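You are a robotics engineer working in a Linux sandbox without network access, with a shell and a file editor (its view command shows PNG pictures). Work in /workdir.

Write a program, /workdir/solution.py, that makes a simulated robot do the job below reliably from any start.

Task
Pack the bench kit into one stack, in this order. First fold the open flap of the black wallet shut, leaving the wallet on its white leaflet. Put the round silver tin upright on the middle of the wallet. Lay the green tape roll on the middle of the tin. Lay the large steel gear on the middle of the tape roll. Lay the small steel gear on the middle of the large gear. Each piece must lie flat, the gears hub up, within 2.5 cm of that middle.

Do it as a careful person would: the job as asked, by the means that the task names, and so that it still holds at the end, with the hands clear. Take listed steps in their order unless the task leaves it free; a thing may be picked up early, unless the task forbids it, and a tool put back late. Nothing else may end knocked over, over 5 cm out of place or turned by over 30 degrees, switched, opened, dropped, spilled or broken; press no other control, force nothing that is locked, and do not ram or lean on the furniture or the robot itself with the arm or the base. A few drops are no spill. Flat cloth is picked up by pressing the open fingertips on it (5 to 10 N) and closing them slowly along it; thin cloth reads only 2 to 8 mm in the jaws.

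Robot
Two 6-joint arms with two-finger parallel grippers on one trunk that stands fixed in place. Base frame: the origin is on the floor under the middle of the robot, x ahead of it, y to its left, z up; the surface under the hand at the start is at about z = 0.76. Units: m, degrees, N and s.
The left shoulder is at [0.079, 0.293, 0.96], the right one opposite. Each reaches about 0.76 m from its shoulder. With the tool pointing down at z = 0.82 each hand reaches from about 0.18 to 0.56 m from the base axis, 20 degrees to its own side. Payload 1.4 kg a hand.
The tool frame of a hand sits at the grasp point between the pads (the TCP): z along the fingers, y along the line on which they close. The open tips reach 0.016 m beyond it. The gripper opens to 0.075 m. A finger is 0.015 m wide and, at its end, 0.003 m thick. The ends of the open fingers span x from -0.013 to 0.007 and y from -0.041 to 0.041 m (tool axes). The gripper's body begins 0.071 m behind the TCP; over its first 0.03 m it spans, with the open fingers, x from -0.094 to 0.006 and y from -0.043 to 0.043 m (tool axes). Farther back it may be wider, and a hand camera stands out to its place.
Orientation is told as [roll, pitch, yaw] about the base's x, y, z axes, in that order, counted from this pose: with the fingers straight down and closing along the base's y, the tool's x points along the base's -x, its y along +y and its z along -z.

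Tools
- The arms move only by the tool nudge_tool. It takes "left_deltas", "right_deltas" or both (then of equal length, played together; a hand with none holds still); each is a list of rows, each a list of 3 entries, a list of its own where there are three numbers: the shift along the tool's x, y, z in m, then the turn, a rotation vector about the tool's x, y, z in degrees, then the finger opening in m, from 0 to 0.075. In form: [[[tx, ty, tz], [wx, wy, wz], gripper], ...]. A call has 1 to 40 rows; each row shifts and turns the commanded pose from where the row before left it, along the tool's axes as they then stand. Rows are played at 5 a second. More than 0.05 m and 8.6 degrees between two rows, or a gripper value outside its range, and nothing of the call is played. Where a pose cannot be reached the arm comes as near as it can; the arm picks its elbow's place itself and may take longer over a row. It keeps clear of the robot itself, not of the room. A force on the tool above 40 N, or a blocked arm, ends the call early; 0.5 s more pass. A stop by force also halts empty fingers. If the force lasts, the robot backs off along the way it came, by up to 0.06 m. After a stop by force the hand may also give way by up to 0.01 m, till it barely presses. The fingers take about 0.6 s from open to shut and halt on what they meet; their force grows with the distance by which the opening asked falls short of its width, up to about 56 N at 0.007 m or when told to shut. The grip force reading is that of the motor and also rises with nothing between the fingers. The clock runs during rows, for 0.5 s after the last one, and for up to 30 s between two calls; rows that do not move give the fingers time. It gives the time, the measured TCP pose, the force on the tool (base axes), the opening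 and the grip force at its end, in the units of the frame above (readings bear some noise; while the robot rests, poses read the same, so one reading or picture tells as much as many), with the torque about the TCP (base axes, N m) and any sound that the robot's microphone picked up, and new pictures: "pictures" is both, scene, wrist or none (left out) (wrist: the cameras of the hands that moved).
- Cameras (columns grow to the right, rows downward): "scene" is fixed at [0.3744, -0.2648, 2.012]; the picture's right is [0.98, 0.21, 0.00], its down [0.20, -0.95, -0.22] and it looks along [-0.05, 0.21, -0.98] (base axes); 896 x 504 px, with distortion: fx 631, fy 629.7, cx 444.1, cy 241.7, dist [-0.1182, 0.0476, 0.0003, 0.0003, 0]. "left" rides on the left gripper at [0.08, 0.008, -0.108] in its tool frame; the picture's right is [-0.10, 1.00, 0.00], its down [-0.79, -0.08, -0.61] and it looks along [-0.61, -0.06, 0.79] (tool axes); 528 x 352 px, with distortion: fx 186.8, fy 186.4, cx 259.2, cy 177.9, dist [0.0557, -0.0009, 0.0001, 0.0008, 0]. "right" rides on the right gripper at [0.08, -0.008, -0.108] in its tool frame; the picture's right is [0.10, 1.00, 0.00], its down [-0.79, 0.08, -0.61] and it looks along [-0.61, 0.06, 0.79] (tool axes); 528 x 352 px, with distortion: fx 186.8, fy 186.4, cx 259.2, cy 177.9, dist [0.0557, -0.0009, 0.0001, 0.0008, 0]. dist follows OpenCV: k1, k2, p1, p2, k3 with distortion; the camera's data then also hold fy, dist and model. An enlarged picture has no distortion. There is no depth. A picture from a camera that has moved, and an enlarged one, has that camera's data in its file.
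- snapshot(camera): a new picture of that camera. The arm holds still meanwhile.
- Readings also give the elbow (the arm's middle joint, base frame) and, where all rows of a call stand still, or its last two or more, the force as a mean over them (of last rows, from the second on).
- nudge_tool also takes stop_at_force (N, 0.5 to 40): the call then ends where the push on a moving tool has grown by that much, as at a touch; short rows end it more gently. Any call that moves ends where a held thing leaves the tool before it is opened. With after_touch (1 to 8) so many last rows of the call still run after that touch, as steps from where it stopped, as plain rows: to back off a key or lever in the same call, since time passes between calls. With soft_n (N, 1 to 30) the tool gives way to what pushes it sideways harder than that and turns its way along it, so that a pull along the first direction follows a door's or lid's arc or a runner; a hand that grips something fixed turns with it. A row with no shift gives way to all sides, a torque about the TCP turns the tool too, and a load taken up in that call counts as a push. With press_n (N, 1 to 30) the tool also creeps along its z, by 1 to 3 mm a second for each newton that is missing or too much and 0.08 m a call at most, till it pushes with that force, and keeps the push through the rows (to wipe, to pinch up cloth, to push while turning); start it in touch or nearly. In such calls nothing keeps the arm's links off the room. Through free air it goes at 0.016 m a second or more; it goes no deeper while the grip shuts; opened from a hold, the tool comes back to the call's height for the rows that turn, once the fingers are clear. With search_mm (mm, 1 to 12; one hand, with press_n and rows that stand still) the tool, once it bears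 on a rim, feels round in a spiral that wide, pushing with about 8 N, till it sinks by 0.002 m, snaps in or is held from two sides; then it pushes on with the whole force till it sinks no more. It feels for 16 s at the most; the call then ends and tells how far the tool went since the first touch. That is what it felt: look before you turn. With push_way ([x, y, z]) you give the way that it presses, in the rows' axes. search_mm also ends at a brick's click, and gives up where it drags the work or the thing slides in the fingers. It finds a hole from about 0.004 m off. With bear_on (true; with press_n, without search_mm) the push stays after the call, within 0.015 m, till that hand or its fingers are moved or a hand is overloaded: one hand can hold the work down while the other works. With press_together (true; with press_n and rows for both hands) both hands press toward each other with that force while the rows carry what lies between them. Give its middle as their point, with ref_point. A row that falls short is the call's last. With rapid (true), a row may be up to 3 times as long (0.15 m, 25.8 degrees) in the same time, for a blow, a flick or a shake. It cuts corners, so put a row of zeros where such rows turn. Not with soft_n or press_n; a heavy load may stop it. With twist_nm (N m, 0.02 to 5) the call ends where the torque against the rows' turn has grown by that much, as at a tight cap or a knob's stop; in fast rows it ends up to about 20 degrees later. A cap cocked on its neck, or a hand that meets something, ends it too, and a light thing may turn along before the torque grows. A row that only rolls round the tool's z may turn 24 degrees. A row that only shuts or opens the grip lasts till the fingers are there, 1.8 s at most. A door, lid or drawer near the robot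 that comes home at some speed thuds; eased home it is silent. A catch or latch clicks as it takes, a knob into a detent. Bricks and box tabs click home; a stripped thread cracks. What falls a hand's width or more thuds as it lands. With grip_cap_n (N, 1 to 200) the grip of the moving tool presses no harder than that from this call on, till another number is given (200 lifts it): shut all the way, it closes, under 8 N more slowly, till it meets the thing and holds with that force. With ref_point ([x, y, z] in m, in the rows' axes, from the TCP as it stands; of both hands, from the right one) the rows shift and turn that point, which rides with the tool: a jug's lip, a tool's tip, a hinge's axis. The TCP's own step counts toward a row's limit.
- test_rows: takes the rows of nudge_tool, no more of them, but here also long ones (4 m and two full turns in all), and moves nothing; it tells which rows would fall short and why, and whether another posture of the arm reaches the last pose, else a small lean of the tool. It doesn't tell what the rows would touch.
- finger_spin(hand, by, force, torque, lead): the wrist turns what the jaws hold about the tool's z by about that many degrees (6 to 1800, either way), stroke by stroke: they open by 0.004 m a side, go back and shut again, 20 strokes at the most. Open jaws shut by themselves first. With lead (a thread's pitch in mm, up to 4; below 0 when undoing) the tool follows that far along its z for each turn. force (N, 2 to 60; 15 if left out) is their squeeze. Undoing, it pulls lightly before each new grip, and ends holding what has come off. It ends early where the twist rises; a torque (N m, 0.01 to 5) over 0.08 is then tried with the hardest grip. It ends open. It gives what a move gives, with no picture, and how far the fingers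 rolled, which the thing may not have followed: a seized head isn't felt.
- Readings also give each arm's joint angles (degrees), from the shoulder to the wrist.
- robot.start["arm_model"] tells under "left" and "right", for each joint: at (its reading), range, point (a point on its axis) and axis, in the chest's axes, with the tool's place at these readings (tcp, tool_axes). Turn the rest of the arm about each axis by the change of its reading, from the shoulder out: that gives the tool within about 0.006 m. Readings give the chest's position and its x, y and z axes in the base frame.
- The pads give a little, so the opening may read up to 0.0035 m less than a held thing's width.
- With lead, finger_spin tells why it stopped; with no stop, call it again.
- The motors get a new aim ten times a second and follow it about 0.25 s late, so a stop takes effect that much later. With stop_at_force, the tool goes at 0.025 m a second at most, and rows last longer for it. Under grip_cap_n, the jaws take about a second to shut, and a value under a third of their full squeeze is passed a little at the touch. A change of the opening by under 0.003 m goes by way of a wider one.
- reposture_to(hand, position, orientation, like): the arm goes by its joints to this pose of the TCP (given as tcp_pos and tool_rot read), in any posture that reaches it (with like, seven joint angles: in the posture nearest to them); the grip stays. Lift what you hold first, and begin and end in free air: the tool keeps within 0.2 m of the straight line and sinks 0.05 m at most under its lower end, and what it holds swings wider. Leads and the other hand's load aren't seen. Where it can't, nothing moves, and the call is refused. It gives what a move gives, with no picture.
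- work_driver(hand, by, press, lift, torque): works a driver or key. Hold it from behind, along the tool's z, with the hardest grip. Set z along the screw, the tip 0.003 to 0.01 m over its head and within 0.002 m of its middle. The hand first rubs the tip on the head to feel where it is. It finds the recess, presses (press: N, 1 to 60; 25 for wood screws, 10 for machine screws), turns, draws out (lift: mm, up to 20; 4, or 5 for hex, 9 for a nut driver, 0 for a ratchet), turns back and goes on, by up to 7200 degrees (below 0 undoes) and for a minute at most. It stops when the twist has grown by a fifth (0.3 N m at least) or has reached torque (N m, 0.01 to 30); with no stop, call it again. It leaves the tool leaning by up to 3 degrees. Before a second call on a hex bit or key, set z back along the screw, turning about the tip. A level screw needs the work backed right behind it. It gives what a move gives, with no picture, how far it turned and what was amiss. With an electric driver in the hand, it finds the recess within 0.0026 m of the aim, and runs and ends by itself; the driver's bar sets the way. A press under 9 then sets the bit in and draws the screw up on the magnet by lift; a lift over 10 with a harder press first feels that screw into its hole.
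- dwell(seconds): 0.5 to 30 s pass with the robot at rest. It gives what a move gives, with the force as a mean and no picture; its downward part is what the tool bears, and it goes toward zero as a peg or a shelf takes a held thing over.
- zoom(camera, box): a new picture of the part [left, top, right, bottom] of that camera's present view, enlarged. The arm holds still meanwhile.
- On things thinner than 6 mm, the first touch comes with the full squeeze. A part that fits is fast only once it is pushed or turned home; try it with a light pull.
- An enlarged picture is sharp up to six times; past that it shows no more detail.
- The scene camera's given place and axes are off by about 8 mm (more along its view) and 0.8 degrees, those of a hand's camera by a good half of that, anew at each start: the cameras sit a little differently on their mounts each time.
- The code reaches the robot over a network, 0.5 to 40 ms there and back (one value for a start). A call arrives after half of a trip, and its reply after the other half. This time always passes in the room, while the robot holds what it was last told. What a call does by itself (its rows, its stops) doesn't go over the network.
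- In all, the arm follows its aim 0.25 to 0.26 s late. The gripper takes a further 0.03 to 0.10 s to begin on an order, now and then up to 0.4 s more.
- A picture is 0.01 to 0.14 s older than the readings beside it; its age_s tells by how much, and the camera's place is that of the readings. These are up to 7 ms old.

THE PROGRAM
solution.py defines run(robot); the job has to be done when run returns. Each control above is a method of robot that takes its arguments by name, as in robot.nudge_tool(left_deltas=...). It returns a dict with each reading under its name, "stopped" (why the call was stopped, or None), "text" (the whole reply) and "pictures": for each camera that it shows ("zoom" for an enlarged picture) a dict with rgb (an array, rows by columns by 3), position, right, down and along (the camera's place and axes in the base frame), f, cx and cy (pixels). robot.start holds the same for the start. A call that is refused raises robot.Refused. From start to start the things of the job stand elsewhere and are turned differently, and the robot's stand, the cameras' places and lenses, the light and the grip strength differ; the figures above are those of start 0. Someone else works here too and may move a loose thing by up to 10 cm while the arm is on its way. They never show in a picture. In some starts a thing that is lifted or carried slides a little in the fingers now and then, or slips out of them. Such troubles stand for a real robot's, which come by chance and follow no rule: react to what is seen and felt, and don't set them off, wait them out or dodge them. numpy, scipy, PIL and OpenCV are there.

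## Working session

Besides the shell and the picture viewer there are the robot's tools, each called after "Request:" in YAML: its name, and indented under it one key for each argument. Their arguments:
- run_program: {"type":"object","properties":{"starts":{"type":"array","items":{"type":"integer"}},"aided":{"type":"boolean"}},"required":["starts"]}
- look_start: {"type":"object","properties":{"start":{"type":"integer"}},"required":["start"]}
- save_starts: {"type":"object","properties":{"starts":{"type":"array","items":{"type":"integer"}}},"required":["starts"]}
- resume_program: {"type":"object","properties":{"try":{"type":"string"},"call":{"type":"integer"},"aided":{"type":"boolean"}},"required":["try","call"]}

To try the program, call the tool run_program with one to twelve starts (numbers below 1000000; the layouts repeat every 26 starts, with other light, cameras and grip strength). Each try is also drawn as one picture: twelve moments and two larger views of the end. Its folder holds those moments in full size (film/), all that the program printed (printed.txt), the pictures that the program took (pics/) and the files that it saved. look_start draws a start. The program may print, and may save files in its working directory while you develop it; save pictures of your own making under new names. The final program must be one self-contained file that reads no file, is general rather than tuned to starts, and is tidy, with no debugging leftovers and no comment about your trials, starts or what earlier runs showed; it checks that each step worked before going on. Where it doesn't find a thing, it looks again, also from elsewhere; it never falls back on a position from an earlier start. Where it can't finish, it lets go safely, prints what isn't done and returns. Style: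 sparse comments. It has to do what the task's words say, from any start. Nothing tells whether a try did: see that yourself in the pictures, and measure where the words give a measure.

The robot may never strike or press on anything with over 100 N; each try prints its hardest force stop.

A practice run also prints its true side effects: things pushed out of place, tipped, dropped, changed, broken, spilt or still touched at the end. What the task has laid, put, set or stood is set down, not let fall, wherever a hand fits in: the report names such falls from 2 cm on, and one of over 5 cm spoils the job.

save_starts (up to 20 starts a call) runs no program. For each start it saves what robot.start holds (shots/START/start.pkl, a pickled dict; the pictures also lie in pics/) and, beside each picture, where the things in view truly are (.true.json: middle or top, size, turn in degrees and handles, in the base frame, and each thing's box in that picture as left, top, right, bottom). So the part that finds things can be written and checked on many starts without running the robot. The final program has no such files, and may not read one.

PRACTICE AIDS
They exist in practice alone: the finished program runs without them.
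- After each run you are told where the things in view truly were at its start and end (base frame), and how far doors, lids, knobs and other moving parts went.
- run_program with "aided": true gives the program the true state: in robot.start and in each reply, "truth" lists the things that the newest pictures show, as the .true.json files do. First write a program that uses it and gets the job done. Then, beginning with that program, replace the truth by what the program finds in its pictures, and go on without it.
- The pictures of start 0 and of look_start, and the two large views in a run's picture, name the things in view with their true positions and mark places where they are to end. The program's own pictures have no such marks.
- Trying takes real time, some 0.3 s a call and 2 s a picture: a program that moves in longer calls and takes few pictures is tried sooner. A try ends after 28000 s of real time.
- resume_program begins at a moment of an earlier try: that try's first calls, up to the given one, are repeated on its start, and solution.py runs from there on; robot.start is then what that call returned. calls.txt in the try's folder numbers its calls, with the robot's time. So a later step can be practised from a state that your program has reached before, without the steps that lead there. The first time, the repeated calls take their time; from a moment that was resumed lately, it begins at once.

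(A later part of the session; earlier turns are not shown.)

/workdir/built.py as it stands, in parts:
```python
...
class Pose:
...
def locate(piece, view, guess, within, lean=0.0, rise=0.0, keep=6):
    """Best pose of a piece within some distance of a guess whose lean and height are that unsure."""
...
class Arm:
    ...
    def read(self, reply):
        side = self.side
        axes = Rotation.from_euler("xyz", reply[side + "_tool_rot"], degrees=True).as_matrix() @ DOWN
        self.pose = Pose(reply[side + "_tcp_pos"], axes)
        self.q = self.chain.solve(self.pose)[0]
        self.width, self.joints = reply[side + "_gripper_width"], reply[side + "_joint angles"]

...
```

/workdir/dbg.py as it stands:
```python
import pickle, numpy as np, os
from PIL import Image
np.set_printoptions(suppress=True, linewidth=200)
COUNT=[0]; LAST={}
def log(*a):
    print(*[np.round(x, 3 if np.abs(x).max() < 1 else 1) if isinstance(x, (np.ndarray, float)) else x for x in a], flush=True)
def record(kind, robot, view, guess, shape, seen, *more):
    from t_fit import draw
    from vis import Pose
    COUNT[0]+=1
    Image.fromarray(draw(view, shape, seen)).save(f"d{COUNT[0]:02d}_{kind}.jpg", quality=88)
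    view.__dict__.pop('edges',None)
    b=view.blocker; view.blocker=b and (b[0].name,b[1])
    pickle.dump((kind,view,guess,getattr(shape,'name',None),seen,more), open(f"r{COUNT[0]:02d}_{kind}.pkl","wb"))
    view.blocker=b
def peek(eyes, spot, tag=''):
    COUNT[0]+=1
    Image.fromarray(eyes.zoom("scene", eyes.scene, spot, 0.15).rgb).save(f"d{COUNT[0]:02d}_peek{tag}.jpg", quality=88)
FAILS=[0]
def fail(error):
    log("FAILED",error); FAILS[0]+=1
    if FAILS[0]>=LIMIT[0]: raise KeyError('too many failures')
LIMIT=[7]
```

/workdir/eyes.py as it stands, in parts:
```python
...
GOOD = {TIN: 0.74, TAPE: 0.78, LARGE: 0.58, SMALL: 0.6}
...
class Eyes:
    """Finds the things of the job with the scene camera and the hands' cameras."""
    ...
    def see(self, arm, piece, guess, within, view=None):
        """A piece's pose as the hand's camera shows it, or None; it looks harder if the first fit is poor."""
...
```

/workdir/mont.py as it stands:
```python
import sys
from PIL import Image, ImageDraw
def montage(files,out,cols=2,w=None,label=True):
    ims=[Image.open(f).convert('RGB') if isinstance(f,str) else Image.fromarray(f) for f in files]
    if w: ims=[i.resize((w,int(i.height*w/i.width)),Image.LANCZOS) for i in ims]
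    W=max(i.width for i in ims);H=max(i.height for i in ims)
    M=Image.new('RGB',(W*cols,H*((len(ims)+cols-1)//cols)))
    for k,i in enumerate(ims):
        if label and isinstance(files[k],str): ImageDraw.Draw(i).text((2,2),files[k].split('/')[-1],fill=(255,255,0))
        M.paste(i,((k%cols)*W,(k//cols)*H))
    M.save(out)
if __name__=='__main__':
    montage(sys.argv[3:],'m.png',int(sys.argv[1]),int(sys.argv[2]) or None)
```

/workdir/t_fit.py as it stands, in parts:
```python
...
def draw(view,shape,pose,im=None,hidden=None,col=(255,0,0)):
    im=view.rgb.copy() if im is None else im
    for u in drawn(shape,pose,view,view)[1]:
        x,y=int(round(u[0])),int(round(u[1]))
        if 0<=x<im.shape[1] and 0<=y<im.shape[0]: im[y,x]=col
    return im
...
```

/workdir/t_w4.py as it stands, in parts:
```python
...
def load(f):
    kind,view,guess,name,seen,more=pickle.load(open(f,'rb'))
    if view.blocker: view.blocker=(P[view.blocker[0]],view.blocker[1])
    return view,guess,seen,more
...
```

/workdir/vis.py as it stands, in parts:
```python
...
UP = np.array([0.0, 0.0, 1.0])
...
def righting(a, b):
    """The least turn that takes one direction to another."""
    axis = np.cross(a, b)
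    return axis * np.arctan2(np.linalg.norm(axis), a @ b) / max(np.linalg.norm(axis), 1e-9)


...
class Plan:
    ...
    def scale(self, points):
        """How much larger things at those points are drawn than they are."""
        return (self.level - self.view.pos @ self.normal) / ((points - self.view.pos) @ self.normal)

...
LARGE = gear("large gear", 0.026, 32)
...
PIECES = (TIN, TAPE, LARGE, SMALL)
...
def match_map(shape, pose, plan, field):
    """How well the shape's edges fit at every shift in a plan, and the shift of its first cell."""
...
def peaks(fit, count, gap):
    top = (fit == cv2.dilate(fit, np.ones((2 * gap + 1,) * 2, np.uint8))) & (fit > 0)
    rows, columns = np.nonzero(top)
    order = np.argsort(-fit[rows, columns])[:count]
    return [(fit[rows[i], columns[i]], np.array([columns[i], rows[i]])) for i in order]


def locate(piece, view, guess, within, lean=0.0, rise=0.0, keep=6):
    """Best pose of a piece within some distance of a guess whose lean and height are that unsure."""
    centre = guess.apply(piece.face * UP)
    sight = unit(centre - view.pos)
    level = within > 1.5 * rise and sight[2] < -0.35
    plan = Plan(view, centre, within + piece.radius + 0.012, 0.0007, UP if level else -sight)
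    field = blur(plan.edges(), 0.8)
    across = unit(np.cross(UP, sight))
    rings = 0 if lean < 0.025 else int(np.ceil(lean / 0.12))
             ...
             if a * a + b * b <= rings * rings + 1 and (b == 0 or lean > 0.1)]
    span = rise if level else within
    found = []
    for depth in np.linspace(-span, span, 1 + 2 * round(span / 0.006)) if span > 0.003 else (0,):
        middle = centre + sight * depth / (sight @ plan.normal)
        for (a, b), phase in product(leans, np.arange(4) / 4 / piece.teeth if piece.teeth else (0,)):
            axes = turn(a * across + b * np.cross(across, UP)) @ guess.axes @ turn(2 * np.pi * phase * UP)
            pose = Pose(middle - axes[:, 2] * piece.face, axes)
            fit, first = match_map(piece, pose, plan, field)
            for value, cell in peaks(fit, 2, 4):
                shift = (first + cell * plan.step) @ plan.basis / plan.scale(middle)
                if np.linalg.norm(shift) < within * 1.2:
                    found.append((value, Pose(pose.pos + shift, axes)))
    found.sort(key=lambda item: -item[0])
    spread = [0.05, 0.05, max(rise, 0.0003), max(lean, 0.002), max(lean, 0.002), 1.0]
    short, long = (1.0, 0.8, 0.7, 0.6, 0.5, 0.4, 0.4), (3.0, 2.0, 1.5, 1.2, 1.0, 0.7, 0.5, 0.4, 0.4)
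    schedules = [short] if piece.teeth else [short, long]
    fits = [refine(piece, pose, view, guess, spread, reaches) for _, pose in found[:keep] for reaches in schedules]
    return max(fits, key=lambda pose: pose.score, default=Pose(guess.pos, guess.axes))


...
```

View /workdir/m.png

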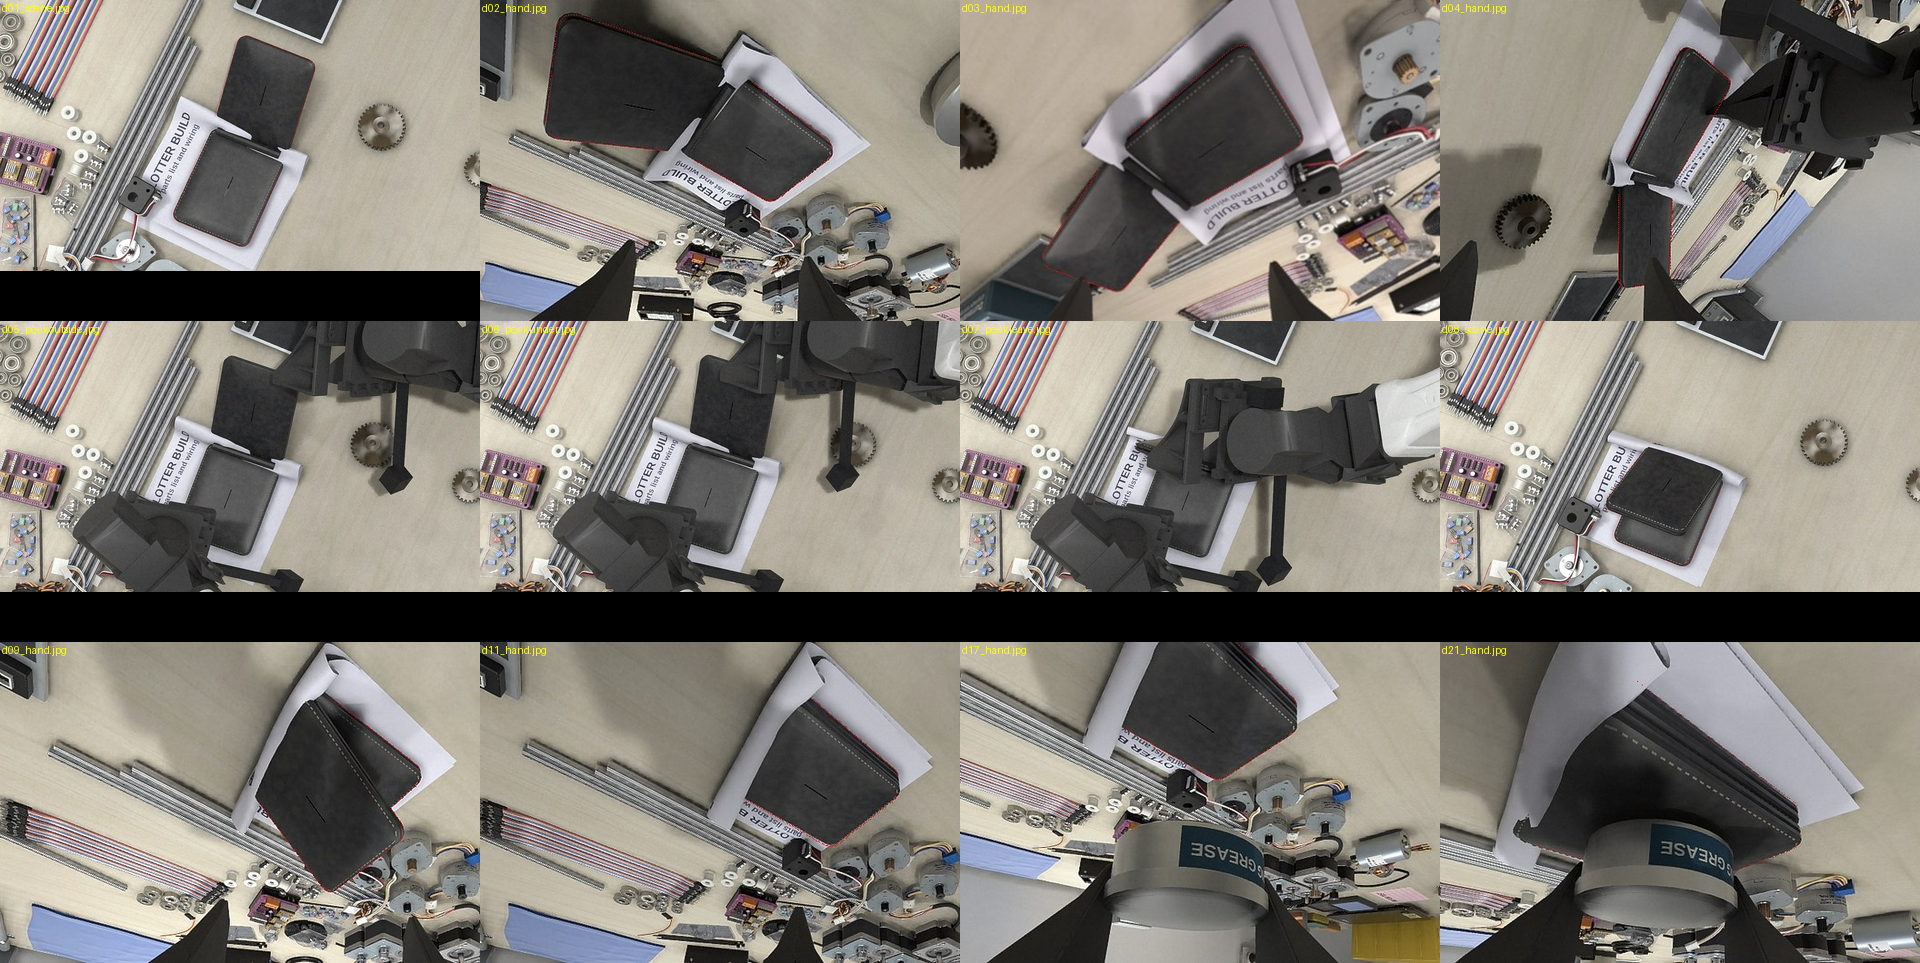

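```bash
cd /workdir && awk '/found small gear \[0.443 0.156 0.76 \] 0.641/{f=1} f' runs/035_start1/log.txt | cut -c1-170 | grep -vE "^closer" | head -70; ls runs/035_start1/d*.jpg | tail -42 | xargs -n1 basename | tr '\n' ' '
```

```text
found small gear [0.443 0.156 0.76 ] 0.641
PLAN small gear left 0.0 48 50
         move [-0.5 -1.1 -2.7] [0.2 0.4 0.9]  lag [-0.08  0.28  0.    0.07] lead [ 0.15  0.44  0.34 -0.2 ] room 40
         move [-0.7  1.  -4. ] [0.4 0.  2.3]  lag [-0.01  0.18 -0.85  0.45] lead [-0.2   0.47 -0.34  0.2 ] room 40
         move [-0.2  0.1  0.3] [0.5 0.  2.2]  lag [ 0.18  0.43 -0.72  0.38] lead [ 0.2   0.5  -0.34  0.03] room 40
         move [-0.8 -1.8 -0.2] [0.8 0.6 2.3]  lag [-0.36  0.38 -0.24  0.21] lead [ 0.2   0.52  0.14 -0.2 ] room 40
         move [-0.2 -0.   0.6] [0.9 0.6 2.1]  lag [-0.36  0.54 -0.56  0.42] lead [-0.2   0.54 -0.04 -0.2 ] room 40
         move [0.4 1.7 1.4] [0.7 0.1 1.6]  lag [-0.24  0.52  0.38 -0.5 ] lead [-0.2   0.54  0.34 -0.2 ] room 34
see small gear 0.724 off [ 0.6 -1.5  3.5] lean [-0.4 -1.5]
         move [-1.3 -1.2  1.1] [1.2 0.5 1.2]  lag [-0.13  0.74  0.26 -0.65] lead [ 0.2   0.57  0.34 -0.2 ] room 34
see small gear 0.846 off [-0.548  0.897  0.759] lean [-0.5 -1.6]
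         nudge [-0.8  0.6 -1.6] [1.5 0.3 1.8]  lag [-0.35  0.54 -0.09 -0.26] lead [-0.2   0.87  0.33 -0.82] room 34
         nudge [ 0.4 -0.9  0.6] [1.4 0.6 1.6]  lag [-0.1   0.55  0.04 -0.26] lead [ 0.2   0.75  0.34 -0.88] room 34
         nudge [1.2 0.1 0.6] [1.4 0.6 1.6] c lag [-0.34  0.52  0.25 -0.34] lead [-0.2   0.77  0.36 -0.81] room 33
      lower 8.6(0.6) 0.6(0.6) [1.2 0.1]
at grip [1.2 0.1 0.6] [ 0.  -1.1  1.8]
gripped 38.9
         move [-1.9  0.7 -3. ] [2.  0.4 2.6]  lag [-0.44 -0.99 -0.14 -0.83] lead [-0.2  -0.57 -0.34  0.2 ] room 34
         move [-3.2 -0.5 -7.7] [3.2 0.6 4.7]  lag [-0.08  0.76 -1.46  0.27] lead [ 0.2   1.01 -0.34  0.2 ] room 34
   poor 0.0
see small gear 0.708 off [-0.8 15.3 -9. ] lean [8.8 8.7]
see large gear 0.646 off [ 1.6 -4.   4.9] lean [-0.9 -1.4]
drift left [ 7.5 20.4  0. ]
place 0 miss [ 36.7 -32.8 -25.4] tip [ -9.7 -10.1]
         move [-2.9  0.3 -7.5] [4.2 0.4 6.8]  lag [-0.03  0.62 -0.32 -1.01] lead [ 0.2   1.03  0.34 -0.2 ] room 41
   poor 0.0
see small gear 0.675 off [-27.3   2.4 -12.6] lean [5.4 4.2]
see large gear 0.776 off [0.1 3.1 1.5] lean [-0.8 -1.9]
place 1 miss [31.3 -0.2  5.7] tip [-6.2 -6.2]
         move [ -0.2   2.  -10.5] [ 4.3 -0.3  8. ]  lag [-0.35  0.12 -0.55 -1.56] lead [-0.2   1.05 -0.34 -0.2 ] room 39
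   poor 0.0
see small gear 0.701 off [-15.9  14.2  -9.7] lean [3.6 6.1]
see large gear 0.757 off [1.  4.6 0.4] lean [-0.2 -2.1]
place 2 miss [ 19.  -12.7   4.1] tip [-3.7 -8.2]
         move [ 1.3 -0.7 -5.1] [ 3.8 -0.   8. ]  lag [-0.01  0.29  0.42 -1.43] lead [ 0.2   1.05  0.34 -0.2 ] room 40
   poor 0.0
see small gear 0.539 off [-16.4  -4.1 -11.3] lean [6.3 2.2]
   poor 0.0
see large gear 0.653 off [ 30.2 -14.1  13.2] lean [0.1 7.9]
         move [-0.1 -1.1  0.7] [3.8 0.4 7.8]  lag [-0.05  0.53  0.33 -1.01] lead [ 0.2   1.01  0.34 -0.2 ] room 33
   poor 0.0
see small gear 0.387 off [  6.7 -15.1  12.1] lean [11.7 20.9]
         move [-0.4 -0.4  1.5] [4.  0.5 7.2]  lag [-0.02 -1.16 -0.77 -0.42] lead [ 0.2  -1.01 -0.34  0.2 ] room 26
         move [-1.1  1.9  2.2] [ 4.4 -0.2  6.5]  lag [-0.27  0.39 -0.01 -0.94] lead [-0.2   0.57  0.34 -0.2 ] room 35
         nudge [-5.8  0.9 -3.7] [ 6.4 -0.5  7.8]  lag [-0.06  0.35  0.04 -0.92] lead [ 0.2   1.01  1.42 -1.35] room 35
         nudge [2.4 0.6 0.7] [ 5.5 -0.7  7.5]  lag [-0.24  0.2  -0.85 -0.72] lead [-0.2   1.12 -0.34 -1.35] room 36
         nudge [-0.7  0.1  1.1] [ 5.5 -0.7  7.5] c lag [ 0.04  0.53  0.   -1.05] lead [ 0.2   1.04  0.79 -1.35] room 36
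         nudge [ 2.2 -0.6  4.3] [ 5.5 -0.7  7.5] c lag [-0.12  1.13 -0.33  0.43] lead [ 0.04  1.42  0.85 -1.35] room 37
      stall 18.5(-3.7) 8.7(0.7) 1.1(1.1) 0.4(4.3) 0.0(3.6) -0.4(3.6) [ 4.  -1.5]
         move [ 4.2 -1.1  4.7] [ 5.5 -0.7  7.5] c lag [ 0.07 -0.99  0.29 -0.11] lead [ 0.2  -0.57  0.34 -0.2 ] room 35
         move [5.6 0.2 6.5] [ 3.6 -0.8  5.4]  lag [-0.09 -0.71  0.38  0.17] lead [-0.2  -0.53  0.34  0.2 ] room 31
FAILED the small gear has slid too far in the fingers
         move [ 4.9 -0.5  5.3] [ 3.6 -0.8  5.4] c lag [-0.21 -0.69  0.4   0.53] lead [-0.2  -0.45  0.34  0.2 ] room 31
scene wallet 0.983 [ 0.657 -0.059  0.771] yaw -87.1 angle 0.0
stacked? small gear 0.468 [ 2.9 -1.6 62.7]
stacked? large gear 0.79 [ 2.6  4.  46.7]
      on green tape roll 0.901 [-2.6 -0.4 19. ]
found small gear [0.447 0.155 0.76 ] 0.634
PLAN small gear left 0.0 48 52
         move [-0.7  0.4 -0.9] [ 0.2 -0.1  0.3]  lag [ 0.24  0.53  0.22 -0.33] lead [ 0.2   0.45  0.34 -0.2 ] room 41
         move [-0.   0.8 -3.1] [ 0.3 -0.4  1.4]  lag [ 0.21  0.28 -0.81  0.22] lead [ 0.2   0.48 -0.34 -0.2 ] room 41
         move [ 0.5 -0.3  0.1] [ 0.1 -0.3  1.4]  lag [ 0.26  0.31 -0.45  0.44] lead [ 0.13  0.51 -0.34  0.2 ] room 41
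         move [-0.1 -0.6 -1.4] [ 0.1 -0.1  1.9]  lag [0.21 0.16 0.14 0.14] lead [ 0.2   0.53  0.34 -0.2 ] room 41
         move [ 0.1  0.9 -0.7] [ 0.1 -0.4  2.1]  lag [-0.15  0.21 -0.25  0.16] lead [-0.15  0.55 -0.04 -0.2 ] room 41
         move [-0.1  0.7  0.1] [ 0.1 -0.6  2.1]  lag [-0.14  0.21  0.35 -0.17] lead [-0.2   0.55  0.34 -0.2 ] room 35
see small gear 0.735 off [1.3 0.7 3.2] lean [-0.5 -1.5]
         move [-1.  -0.3 -0.3] [ 0.4 -0.6  2.2]  lag [0.07 0.23 0.18 0.08] lead [ 0.08  0.58  0.34 -0.2 ] room 35
see small gear 0.844 off [-0.903  0.897  0.829] lean [-0.5 -1.7]
         nudge [-0.6 -0.1  0.8] [ 0.6 -0.5  1.9]  lag [-0.19  0.54  0.44 -0.88] lead [-0.2   0.64  0.4  -0.55] room 34
         nudge [0.1 0.9 0.3] [ 0.6 -0.5  1.9] c lag [-0.01  0.61  0.34 -0.83] lead [-0.25  0.89  0.59 -1.35] room 35
d52_piece.jpg d53_piece.jpg d54_piece.jpg d55_piece.jpg d56_piece.jpg d57_piece.jpg d58_piece.jpg d59_piece.jpg d60_piece.jpg d61_piece.jpg d62_piece.jpg d63_scene.jpg d64_stack.jpg d65_stack.jpg d66_piece.jpg d67_piece.jpg d68_piece.jpg d69_piece.jpg d70_piece.jpg d71_piece.jpg d72_piece.jpg d73_piece.jpg d74_scene.jpg d75_stack.jpg d76_stack.jpg d77_stack.jpg d78_stack.jpg d79_scene.jpg d80_stack.jpg d81_stack.jpg d82_scene.jpg d83_stack.jpg d84_stack.jpg d85_scene.jpg d86_stack.jpg d87_stack.jpg d88_scene.jpg d89_stack.jpg d90_stack.jpg d91_scene.jpg d92_stack.jpg d93_stack.jpg 
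```

```bash
cd /workdir && tail -n 150 runs/035_start1/log.txt | grep -vE "^\s+(move|nudge)" | cut -c1-150 | grep -v "^closer" | tail -n 70 | head -48; cd runs/035_start1; python3 ../../mont.py 4 480 d52_piece.jpg d53_piece.jpg d55_piece.jpg d57_piece.jpg d68_piece.jpg d72_piece.jpg d74_scene.jpg d75_stack.jpg d76_stack.jpg d77_stack.jpg d78_stack.jpg d80_stack.jpg; ls m.png ../../m.png
```

```text
FAILED the green tape roll was not found
scene wallet 0.975 [ 0.656 -0.059  0.771] yaw -88.3 angle 0.0
stacked? green tape roll 0.654 [ 5.3  4.4 27.7]
stacked? silver tin 0.804 [1.9 6.5 0. ]
FAILED the green tape roll was not found
scene wallet 0.976 [ 0.656 -0.059  0.771] yaw -88.3 angle 0.0
stacked? green tape roll 0.656 [ 5.3  4.4 27.7]
stacked? silver tin 0.808 [1.9 6.5 0. ]
FAILED the green tape roll was not found
scene wallet 0.976 [ 0.656 -0.059  0.771] yaw -88.3 angle 0.0
stacked? green tape roll 0.655 [ 5.3  4.4 27.7]
stacked? silver tin 0.814 [1.9 6.5 0. ]
FAILED the green tape roll was not found
scene wallet 0.976 [ 0.656 -0.059  0.771] yaw -88.3 angle 0.0
stacked? green tape roll 0.655 [ 5.3  4.4 27.7]
stacked? silver tin 0.809 [1.9 6.5 0. ]
FAILED the green tape roll was not found
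Traceback (most recent call last):
  File "/workdir/task.py", line 389, in stack
    foot = self.eyes.find(piece) if stray is None else stray
           ~~~~~~~~~~~~~~^^^^^^^
  File "/workdir/eyes.py", line 206, in find
    raise Failed(f"the {piece.name} was not found")
arm.Failed: the green tape roll was not found

During handling of the above exception, another exception occurred:

Traceback (most recent call last):
  File "solution.py", line 5, in run
    try: task.run(robot)
         ~~~~~~~~^^^^^^^
  File "/workdir/task.py", line 404, in run
    job.run()
    ~~~~~~~^^
  File "/workdir/task.py", line 378, in run
    self.stack()
    ~~~~~~~~~~^^
  File "/workdir/task.py", line 394, in stack
    fail(error)  #D
    ~~~~^^^^^^^
  File "/workdir/dbg.py", line 22, in fail
    if FAILS[0]>=LIMIT[0]: raise KeyError('too many failures')
                           ^^^^^^^^^^^^^^^^^^^^^^^^^^^^^^^^^^^
KeyError: 'too many failures'

../../m.png
m.png
```

```bash
cd /workdir && grep -A14 "place [0-9] miss" runs/035_start1/log.txt | grep -vE "^\s+(move|nudge)" | tail -n 32 | cut -c1-150; mv runs/035_start1/m.png m.png
```

```text
   poor 0.0
see small gear 0.675 off [-27.3   2.4 -12.6] lean [5.4 4.2]
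see large gear 0.776 off [0.1 3.1 1.5] lean [-0.8 -1.9]
place 1 miss [31.3 -0.2  5.7] tip [-6.2 -6.2]
   poor 0.0
see small gear 0.701 off [-15.9  14.2  -9.7] lean [3.6 6.1]
see large gear 0.757 off [1.  4.6 0.4] lean [-0.2 -2.1]
place 2 miss [ 19.  -12.7   4.1] tip [-3.7 -8.2]
   poor 0.0
see small gear 0.539 off [-16.4  -4.1 -11.3] lean [6.3 2.2]
   poor 0.0
see large gear 0.653 off [ 30.2 -14.1  13.2] lean [0.1 7.9]
   poor 0.0
see small gear 0.387 off [  6.7 -15.1  12.1] lean [11.7 20.9]
--
place 0 miss [ 31.6 -14.  -38.3] tip [0.1 1.4]
see small gear 0.764 off [-1.7  1.   0.5] lean [-0.46  -0.059]
see large gear 0.733 off [1.5 4.  1.1] lean [-0.9 -1.5]
place 1 miss [  4.    1.7 -11. ] tip [-0.4 -1.4]
see small gear 0.77 off [-1.6  1.1  0.6] lean [-0.053  0.642]
see large gear 0.698 off [0.4 1.4 0. ] lean [-1.  -1.4]
place 2 miss [-0.735 -0.25  -0.716] tip [-0.9 -2. ]
scene wallet 0.975 [ 0.656 -0.059  0.771] yaw -88.3 angle 0.0
stacked? small gear 0.776 [ 2.4  5.2 62.7]
      on large gear 0.222 [ 30.7 -12.8  16. ]
stacked? large gear 0.281 [-32.3  17.6  46.7]
stacked? green tape roll 0.653 [ 5.3  4.4 27.7]
stacked? silver tin 0.811 [1.9 6.5 0. ]
closer green tape roll [0.66  0.008 0.766] 0.467
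closer green tape roll [0.66  0.008 0.766] 0.475
closer green tape roll [0.661 0.001 0.789] 0.487
closer green tape roll [0.661 0.001 0.786] 0.49
```

View /workdir/m.png

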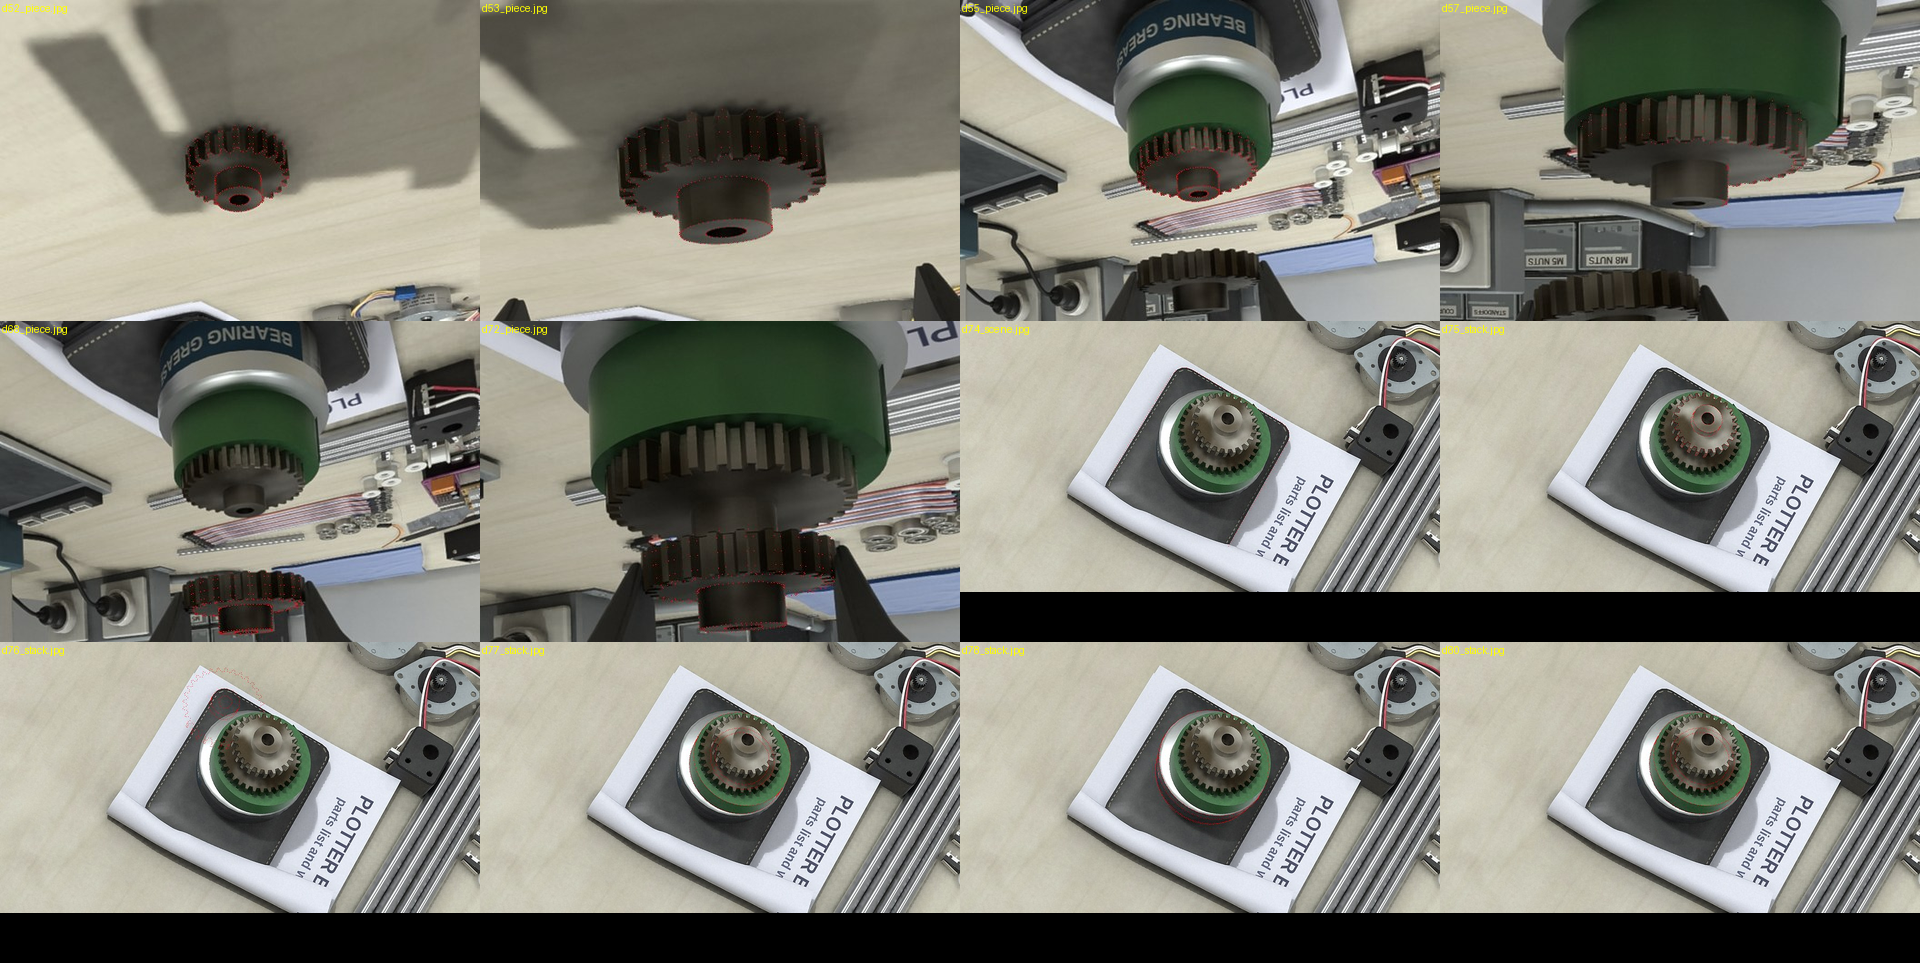

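```bash
cd /workdir && cat t_w4.py | head -30; cat t_stk.py | head -40; cat > t_l1.py <<'E'
from t_w4 import load
import pickle
from task import *
from t_fit import draw
from PIL import Image
P={p.name:p for p in PIECES}
def get(f):
    kind,view,guess,name,seen,more=pickle.load(open(f,'rb'))
    if view.blocker: view.blocker=(P[view.blocker[0]],view.blocker[1])
    return view,guess,P.get(name),seen,more
if __name__=='__main__':
    view,guess,piece,seen,more=get('runs/035_start1/r75_stack.pkl')
    print(view.blocker, piece.name, seen.score, seen.pos-guess.pos)
    for bl in (None,(piece,seen)):
        view.blocker=bl
        for w in (0.03,0.012):
            u=locate(LARGE,view,Pose(guess.pos-LARGE.height*UP),w,0.02,0.008); print(bl and 1,w,u.score,(u.pos-guess.pos)*1e3)
    view,guess,piece,seen,more=get('runs/035_start1/r54_piece.pkl')
    print(piece.name,seen.score,(seen.pos-guess.pos)*1e3,more)
    Image.fromarray(np.hstack([draw(view,piece,guess),draw(view,piece,seen)])).save('m.png')
E
python3 t_l1.py
```

```text
import pickle,sys,glob,time
from eyes import *
P={p.name:p for p in PIECES}
def load(f):
    kind,view,guess,name,seen,more=pickle.load(open(f,'rb'))
    if view.blocker: view.blocker=(P[view.blocker[0]],view.blocker[1])
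    return view,guess,seen,more
if __name__=='__main__':
  view,guess,seen,(angles,within)=load('runs/034_start10/r21_hand.pkl')
  for d in ([0,0,0],[21,-15,0],[21,-15,-10],[30,-10,0],[10,-10,0],[40,-20,0]):
    t=time.time(); b=fit_wallet(view,moved(guess,np.array(d)/1e3),angles,within,HAND_SPREAD,40)
    print(d,round(b.score,2),round(b.merit,2),((b.pos-guess.pos)*1e3).round(1),round(time.time()-t,1))
  view,guess,seen,(angles,within)=load('runs/034_start10/r09_hand.pkl')
  for d in ([0,0,0],[21,-15,-5]):
   for sp in (HAND_SPREAD,[.015,.015,.01,.06,.06,.06,.2],[.008,.008,.005,.04,.04,.04,.2]):
    b=fit_wallet(view,moved(guess,np.array(d)/1e3),angles,within,sp,40)
    print(d,sp[0],round(b.score,2),round(b.merit,2),((b.pos-guess.pos)*1e3).round(1),b.angle)
import pickle,glob,sys,collections
from eyes import *
P={p.name:p for p in PIECES}
R=collections.defaultdict(list)
for d in sorted(glob.glob('runs/0[23][257]_start*')):
    for f in sorted(glob.glob(d+'/r*_stack.pkl')):
        kind,view,guess,name,seen,more=pickle.load(open(f,'rb'))
        view.blocker=None
        a=locate(P[name],view,guess,0.035,0.02,0.008)
        R[name].append((round(seen.score,2),round(a.score,2)))
for k,v in R.items(): print(k,sorted(v))
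None small gear 0.776157037889806 [ 0.00233552  0.00751899 -0.00632618]
None 0.03 0.0 [  0.   0. -16.]
None 0.012 0.420018659523567 [  2.27733004  10.9152892  -15.16423388]
1 0.03 0.2216049798679854 [-28.27946901  17.98637784 -16.17640734]
1 0.012 0.6554275729351908 [  2.71441964   5.90625752 -20.47461382]
small gear 0.7084522250276394 [-0.8267347  15.31423776 -8.95022106] (0.006,)
```

View /workdir/m.png

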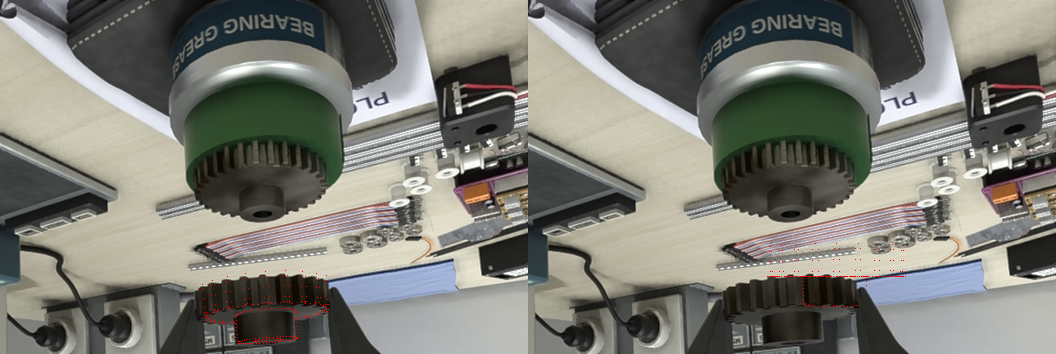

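```bash
cd /workdir && for f in vis srch wal arm fold eyes task; do cp $f.py old/${f}_ctx9.py; done; python3 - <<'E'
import re
s=open('vis.py').read()
old='''            fit, first = match_map(piece, pose, plan, field)
            for value, cell in peaks(fit, 2, 4):
                shift = (first + cell * plan.step) @ plan.basis / plan.scale(middle)
                if np.linalg.norm(shift) < within * 1.2:
                    found.append((value, Pose(pose.pos + shift, axes)))
'''
new='''            found += matches(piece, pose, plan, field, 1.2 * within, 2, 4)
'''
assert old in s
s=s.replace(old,new)
old='''def locate(piece, view'''
new='''def matches(shape, pose, plan, field, within, count, gap):
    """The best shifts of a pose within some distance, as pairs of fit and shifted pose."""
    fit, first = match_map(shape, pose, plan, field)
    x, y = (first[:, None] + np.arange(len(fit)) * plan.step) / plan.scale(pose.pos)
    fit[np.hypot(x, y[:, None]) > within] = 0
    return [(value, Pose(pose.pos + [x[i], y[j]] @ plan.basis, pose.axes)) for value, (i, j) in peaks(fit, count, gap)]


def locate(piece, view'''
s=s.replace(old,new,1)
open('vis.py','w').write(s)
E
grep -n "plan.scale(middle)" vis.py; python3 t_l1.py
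cat > t_reg.py <<'E'
import sys,glob,time
from t_l1 import *
import eyes as EY
EY.record=lambda *a:None; EY.log=lambda *a:None
ey=EY.Eyes(None,None)
for d in sorted(sum([glob.glob(f'runs/{r}') for r in sys.argv[1:]],[])):
    n=0
    for f in sorted(glob.glob(d+'/r*_piece.pkl'),key=lambda f:int(f.split('/r')[-1].split('_')[0])):
        view,guess,piece,seen,more=get(f)
        new=ey.see(None,piece,guess,more[0],view); n+=1
        okold=seen.score>GOOD[piece]-(0.03 if more[0]>0.01 else 0.1)
        if (new is None)==okold or new and (np.linalg.norm(new.pos-seen.pos)>0.002 or abs(new.score-seen.score)>0.05):
            print(f[5:],piece.name,more[0],'old %.2f'%seen.score,((seen.pos-guess.pos)*1e3).round(1),'new',new and ('%.2f'%new.score,((new.pos-guess.pos)*1e3).round(1)),flush=True)
    print(d,n,flush=True)
E
(timeout 550 python3 t_reg.py '035_start1' '035_start15' '035_start18' '034_start1' '033_start3' '033_start22' > a.txt &  timeout 550 python3 t_reg.py '035_start13' '035_start14' '035_start19' '035_start21' '034_start10' '032_start2' '032_start3' > b.txt; wait); cat a.txt b.txt
```

```text
None small gear 0.776157037889806 [ 0.00233552  0.00751899 -0.00632618]
None 0.03 0.4200908642194552 [  2.27887131  10.90722683 -15.14072372]
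None 0.012 0.4200511042119235 [  2.27784027  10.90826951 -15.14604285]
1 0.03 0.2914559738016432 [  3.87254048   7.48396398 -16.16929766]
1 0.012 0.6567975814731337 [  2.72149624   5.89146432 -20.43205051]
small gear 0.7084522250276394 [-0.8267347  15.31423776 -8.95022106] (0.006,)
runs/033_start22 33
033_start3/r43_piece.pkl large gear 0.008 old 0.60 [20.6 -9.3  5.1] new ('0.61', array([ 16.4, -12.5,   6.3]))
runs/033_start3 28
034_start1/r45_piece.pkl large gear 0.04 old 0.65 [12.7 21.   1.8] new None
034_start1/r52_piece.pkl large gear 0.04 old 0.65 [12.2 19.6  0.7] new None
runs/034_start1 42
035_start1/r43_piece.pkl large gear 0.006 old 0.69 [ 2.4 -2.6 -0.1] new ('0.70', array([-1.1, -0.3,  0.4]))
035_start1/r54_piece.pkl small gear 0.006 old 0.71 [-0.8 15.3 -9. ] new ('0.72', array([ 6.9, -5. , -0.5]))
035_start1/r56_piece.pkl small gear 0.006 old 0.68 [-27.3   2.4 -12.6] new ('0.61', array([-3.5, -6. , -0.1]))
035_start1/r58_piece.pkl small gear 0.006 old 0.70 [-15.9  14.2  -9.7] new ('0.61', array([ 0.8, -3.5,  1.3]))
035_start1/r61_piece.pkl large gear 0.008 old 0.65 [ 30.2 -14.1  13.2] new ('0.61', array([  0.2, -17.2,  13.7]))
runs/035_start1 42
runs/035_start15 33
035_start18/r16_piece.pkl silver tin 0.006 old 0.70 [-1.6 -1.4  2.4] new ('0.70', array([0.1, 0.3, 1.5]))
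035_start18/r34_piece.pkl silver tin 0.008 old 0.82 [-2.1  1.7  2.5] new ('0.83', array([-2.9,  2.7,  4. ]))
035_start18/r66_piece.pkl large gear 0.008 old 0.72 [-14.7  -0.1  -2.3] new ('0.51', array([-12. ,  -2.5,  -3.6]))
runs/035_start18 47
runs/032_start2 47
runs/032_start3 67
034_start10/r18_piece.pkl silver tin 0.04 old 0.83 [ 36.6  -9.5 -24. ] new ('0.90', array([ 35.5, -12.4, -22.2]))
runs/034_start10 19
runs/035_start13 40
runs/035_start14 29
035_start19/r30_piece.pkl silver tin 0.008 old 0.74 [ 2.5 -1.6  2.2] new ('0.73', array([ 0.7, -2.4,  4.2]))
runs/035_start19 33
runs/035_start21 30
```

```bash
cd /workdir && cat > t_l2.py <<'E'
from t_l1 import *
import vis,sys
orig=vis.refine
def spy(shape,pose,view,prior,spread,reaches):
    r=orig(shape,pose,view,prior,spread,reaches)
    print('   start',((pose.pos-prior.pos)*1e3).round(1),'lean',np.degrees(righting(UP,pose.axes[:,2]))[:2].round(0),'->',((r.pos-prior.pos)*1e3).round(1),round(r.score,2)); return r
vis.refine=spy
view,guess,piece,seen,more=get('runs/034_start1/r45_piece.pkl')
print(seen.score,(seen.pos-guess.pos)*1e3)
a=locate(piece,view,guess,0.04,0.08,0.014,12)
ims=[np.hstack([draw(view,piece,seen),draw(view,piece,a)])]
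view,guess,piece,seen,more=get('runs/035_start1/r75_stack.pkl')
view.blocker=piece,seen
g=Pose(guess.pos-LARGE.height*UP)
a=locate(LARGE,view,g,0.03,0.02,0.008); print()
b=locate(LARGE,view,g,0.012,0.02,0.008)
im=np.hstack([draw(view,LARGE,p)[100:400,300:828] for p in (a,b)])
Image.fromarray(np.vstack([ims[0],im])).save('m.png')
E
python3 t_l2.py
```

```text
0.6497057386478039 [12.72053819 20.95450995  1.7724372 ]
   start [29.9 16.2 -7. ] lean [-2. -3.] -> [25.7 17.7 -5.3] 0.36
   start [18.1 22.7  0. ] lean [0. 0.] -> [19.7 20.6 -1.7] 0.36
   start [15.9 21.9  0. ] lean [0. 0.] -> [13.  20.8  1.7] 0.52
   start [17.  21.6  0. ] lean [-2. -3.] -> [16.5 22.6  0.6] 0.33
   start [29.9 16.2 -7. ] lean [-2. -3.] -> [25.8 17.4 -5.4] 0.37
   start [17.4 21.9  0. ] lean [0. 0.] -> [19.1 19.6 -1.6] 0.39
   start [18.5 21.6  0. ] lean [-2. -3.] -> [16.9 22.4  0.1] 0.33
   start [28.8 17.2 -7. ] lean [0. 0.] -> [32.  16.9 -8.6] 0.33
   start [15.5 22.9  0. ] lean [2. 3.] -> [14.8 23.6  0.9] 0.32
   start [ 6.8 28.8  7. ] lean [0. 0.] -> [10.9 28.2  4. ] 0.28
   start [16.3 22.9  0. ] lean [2. 3.] -> [16.9 21.7  0. ] 0.39
   start [29.9 16.2 -7. ] lean [-2. -3.] -> [27.9 18.3 -6.4] 0.33
   start [-32.1   6.9   8. ] lean [0. 0.] -> [-32.    9.9   1.3] 0.28
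   start [-32.1   5.5   8. ] lean [0. 0.] -> [-32.1   8.9  -0.1] 0.27
   start [-32.1  12.5   8. ] lean [0. 0.] -> [-32.2  15.8   0.2] 0.25
   start [4.3 4.8 8. ] lean [0. 0.] -> [ 3.9  7.5 -0.2] 0.29
   start [-32.1   6.9   8. ] lean [0. 0.] -> [-31.9   9.    1.4] 0.28
   start [-32.1   5.5   8. ] lean [0. 0.] -> [-32.2   8.5  -1.1] 0.25

   start [ 2.7  5.8 14.9] lean [0. 0.] -> [ 2.  11.8 -1.1] 0.19
   start [ 2.7  5.8 14.9] lean [0. 0.] -> [ 1.9 11.8 -1.1] 0.19
   start [ 2.7  5.8 14.9] lean [0. 0.] -> [ 3.  10.7  0.4] 0.17
   start [ 2.7  5.8 14.9] lean [0. 0.] -> [ 3.  10.8  0.4] 0.17
   start [ 3.   8.3 -9.8] lean [0. 0.] -> [ 2.7  5.9 -4.4] 0.66
   start [ 2.4  7.9 -9.9] lean [0. 0.] -> [ 2.7  5.9 -4.6] 0.66
```

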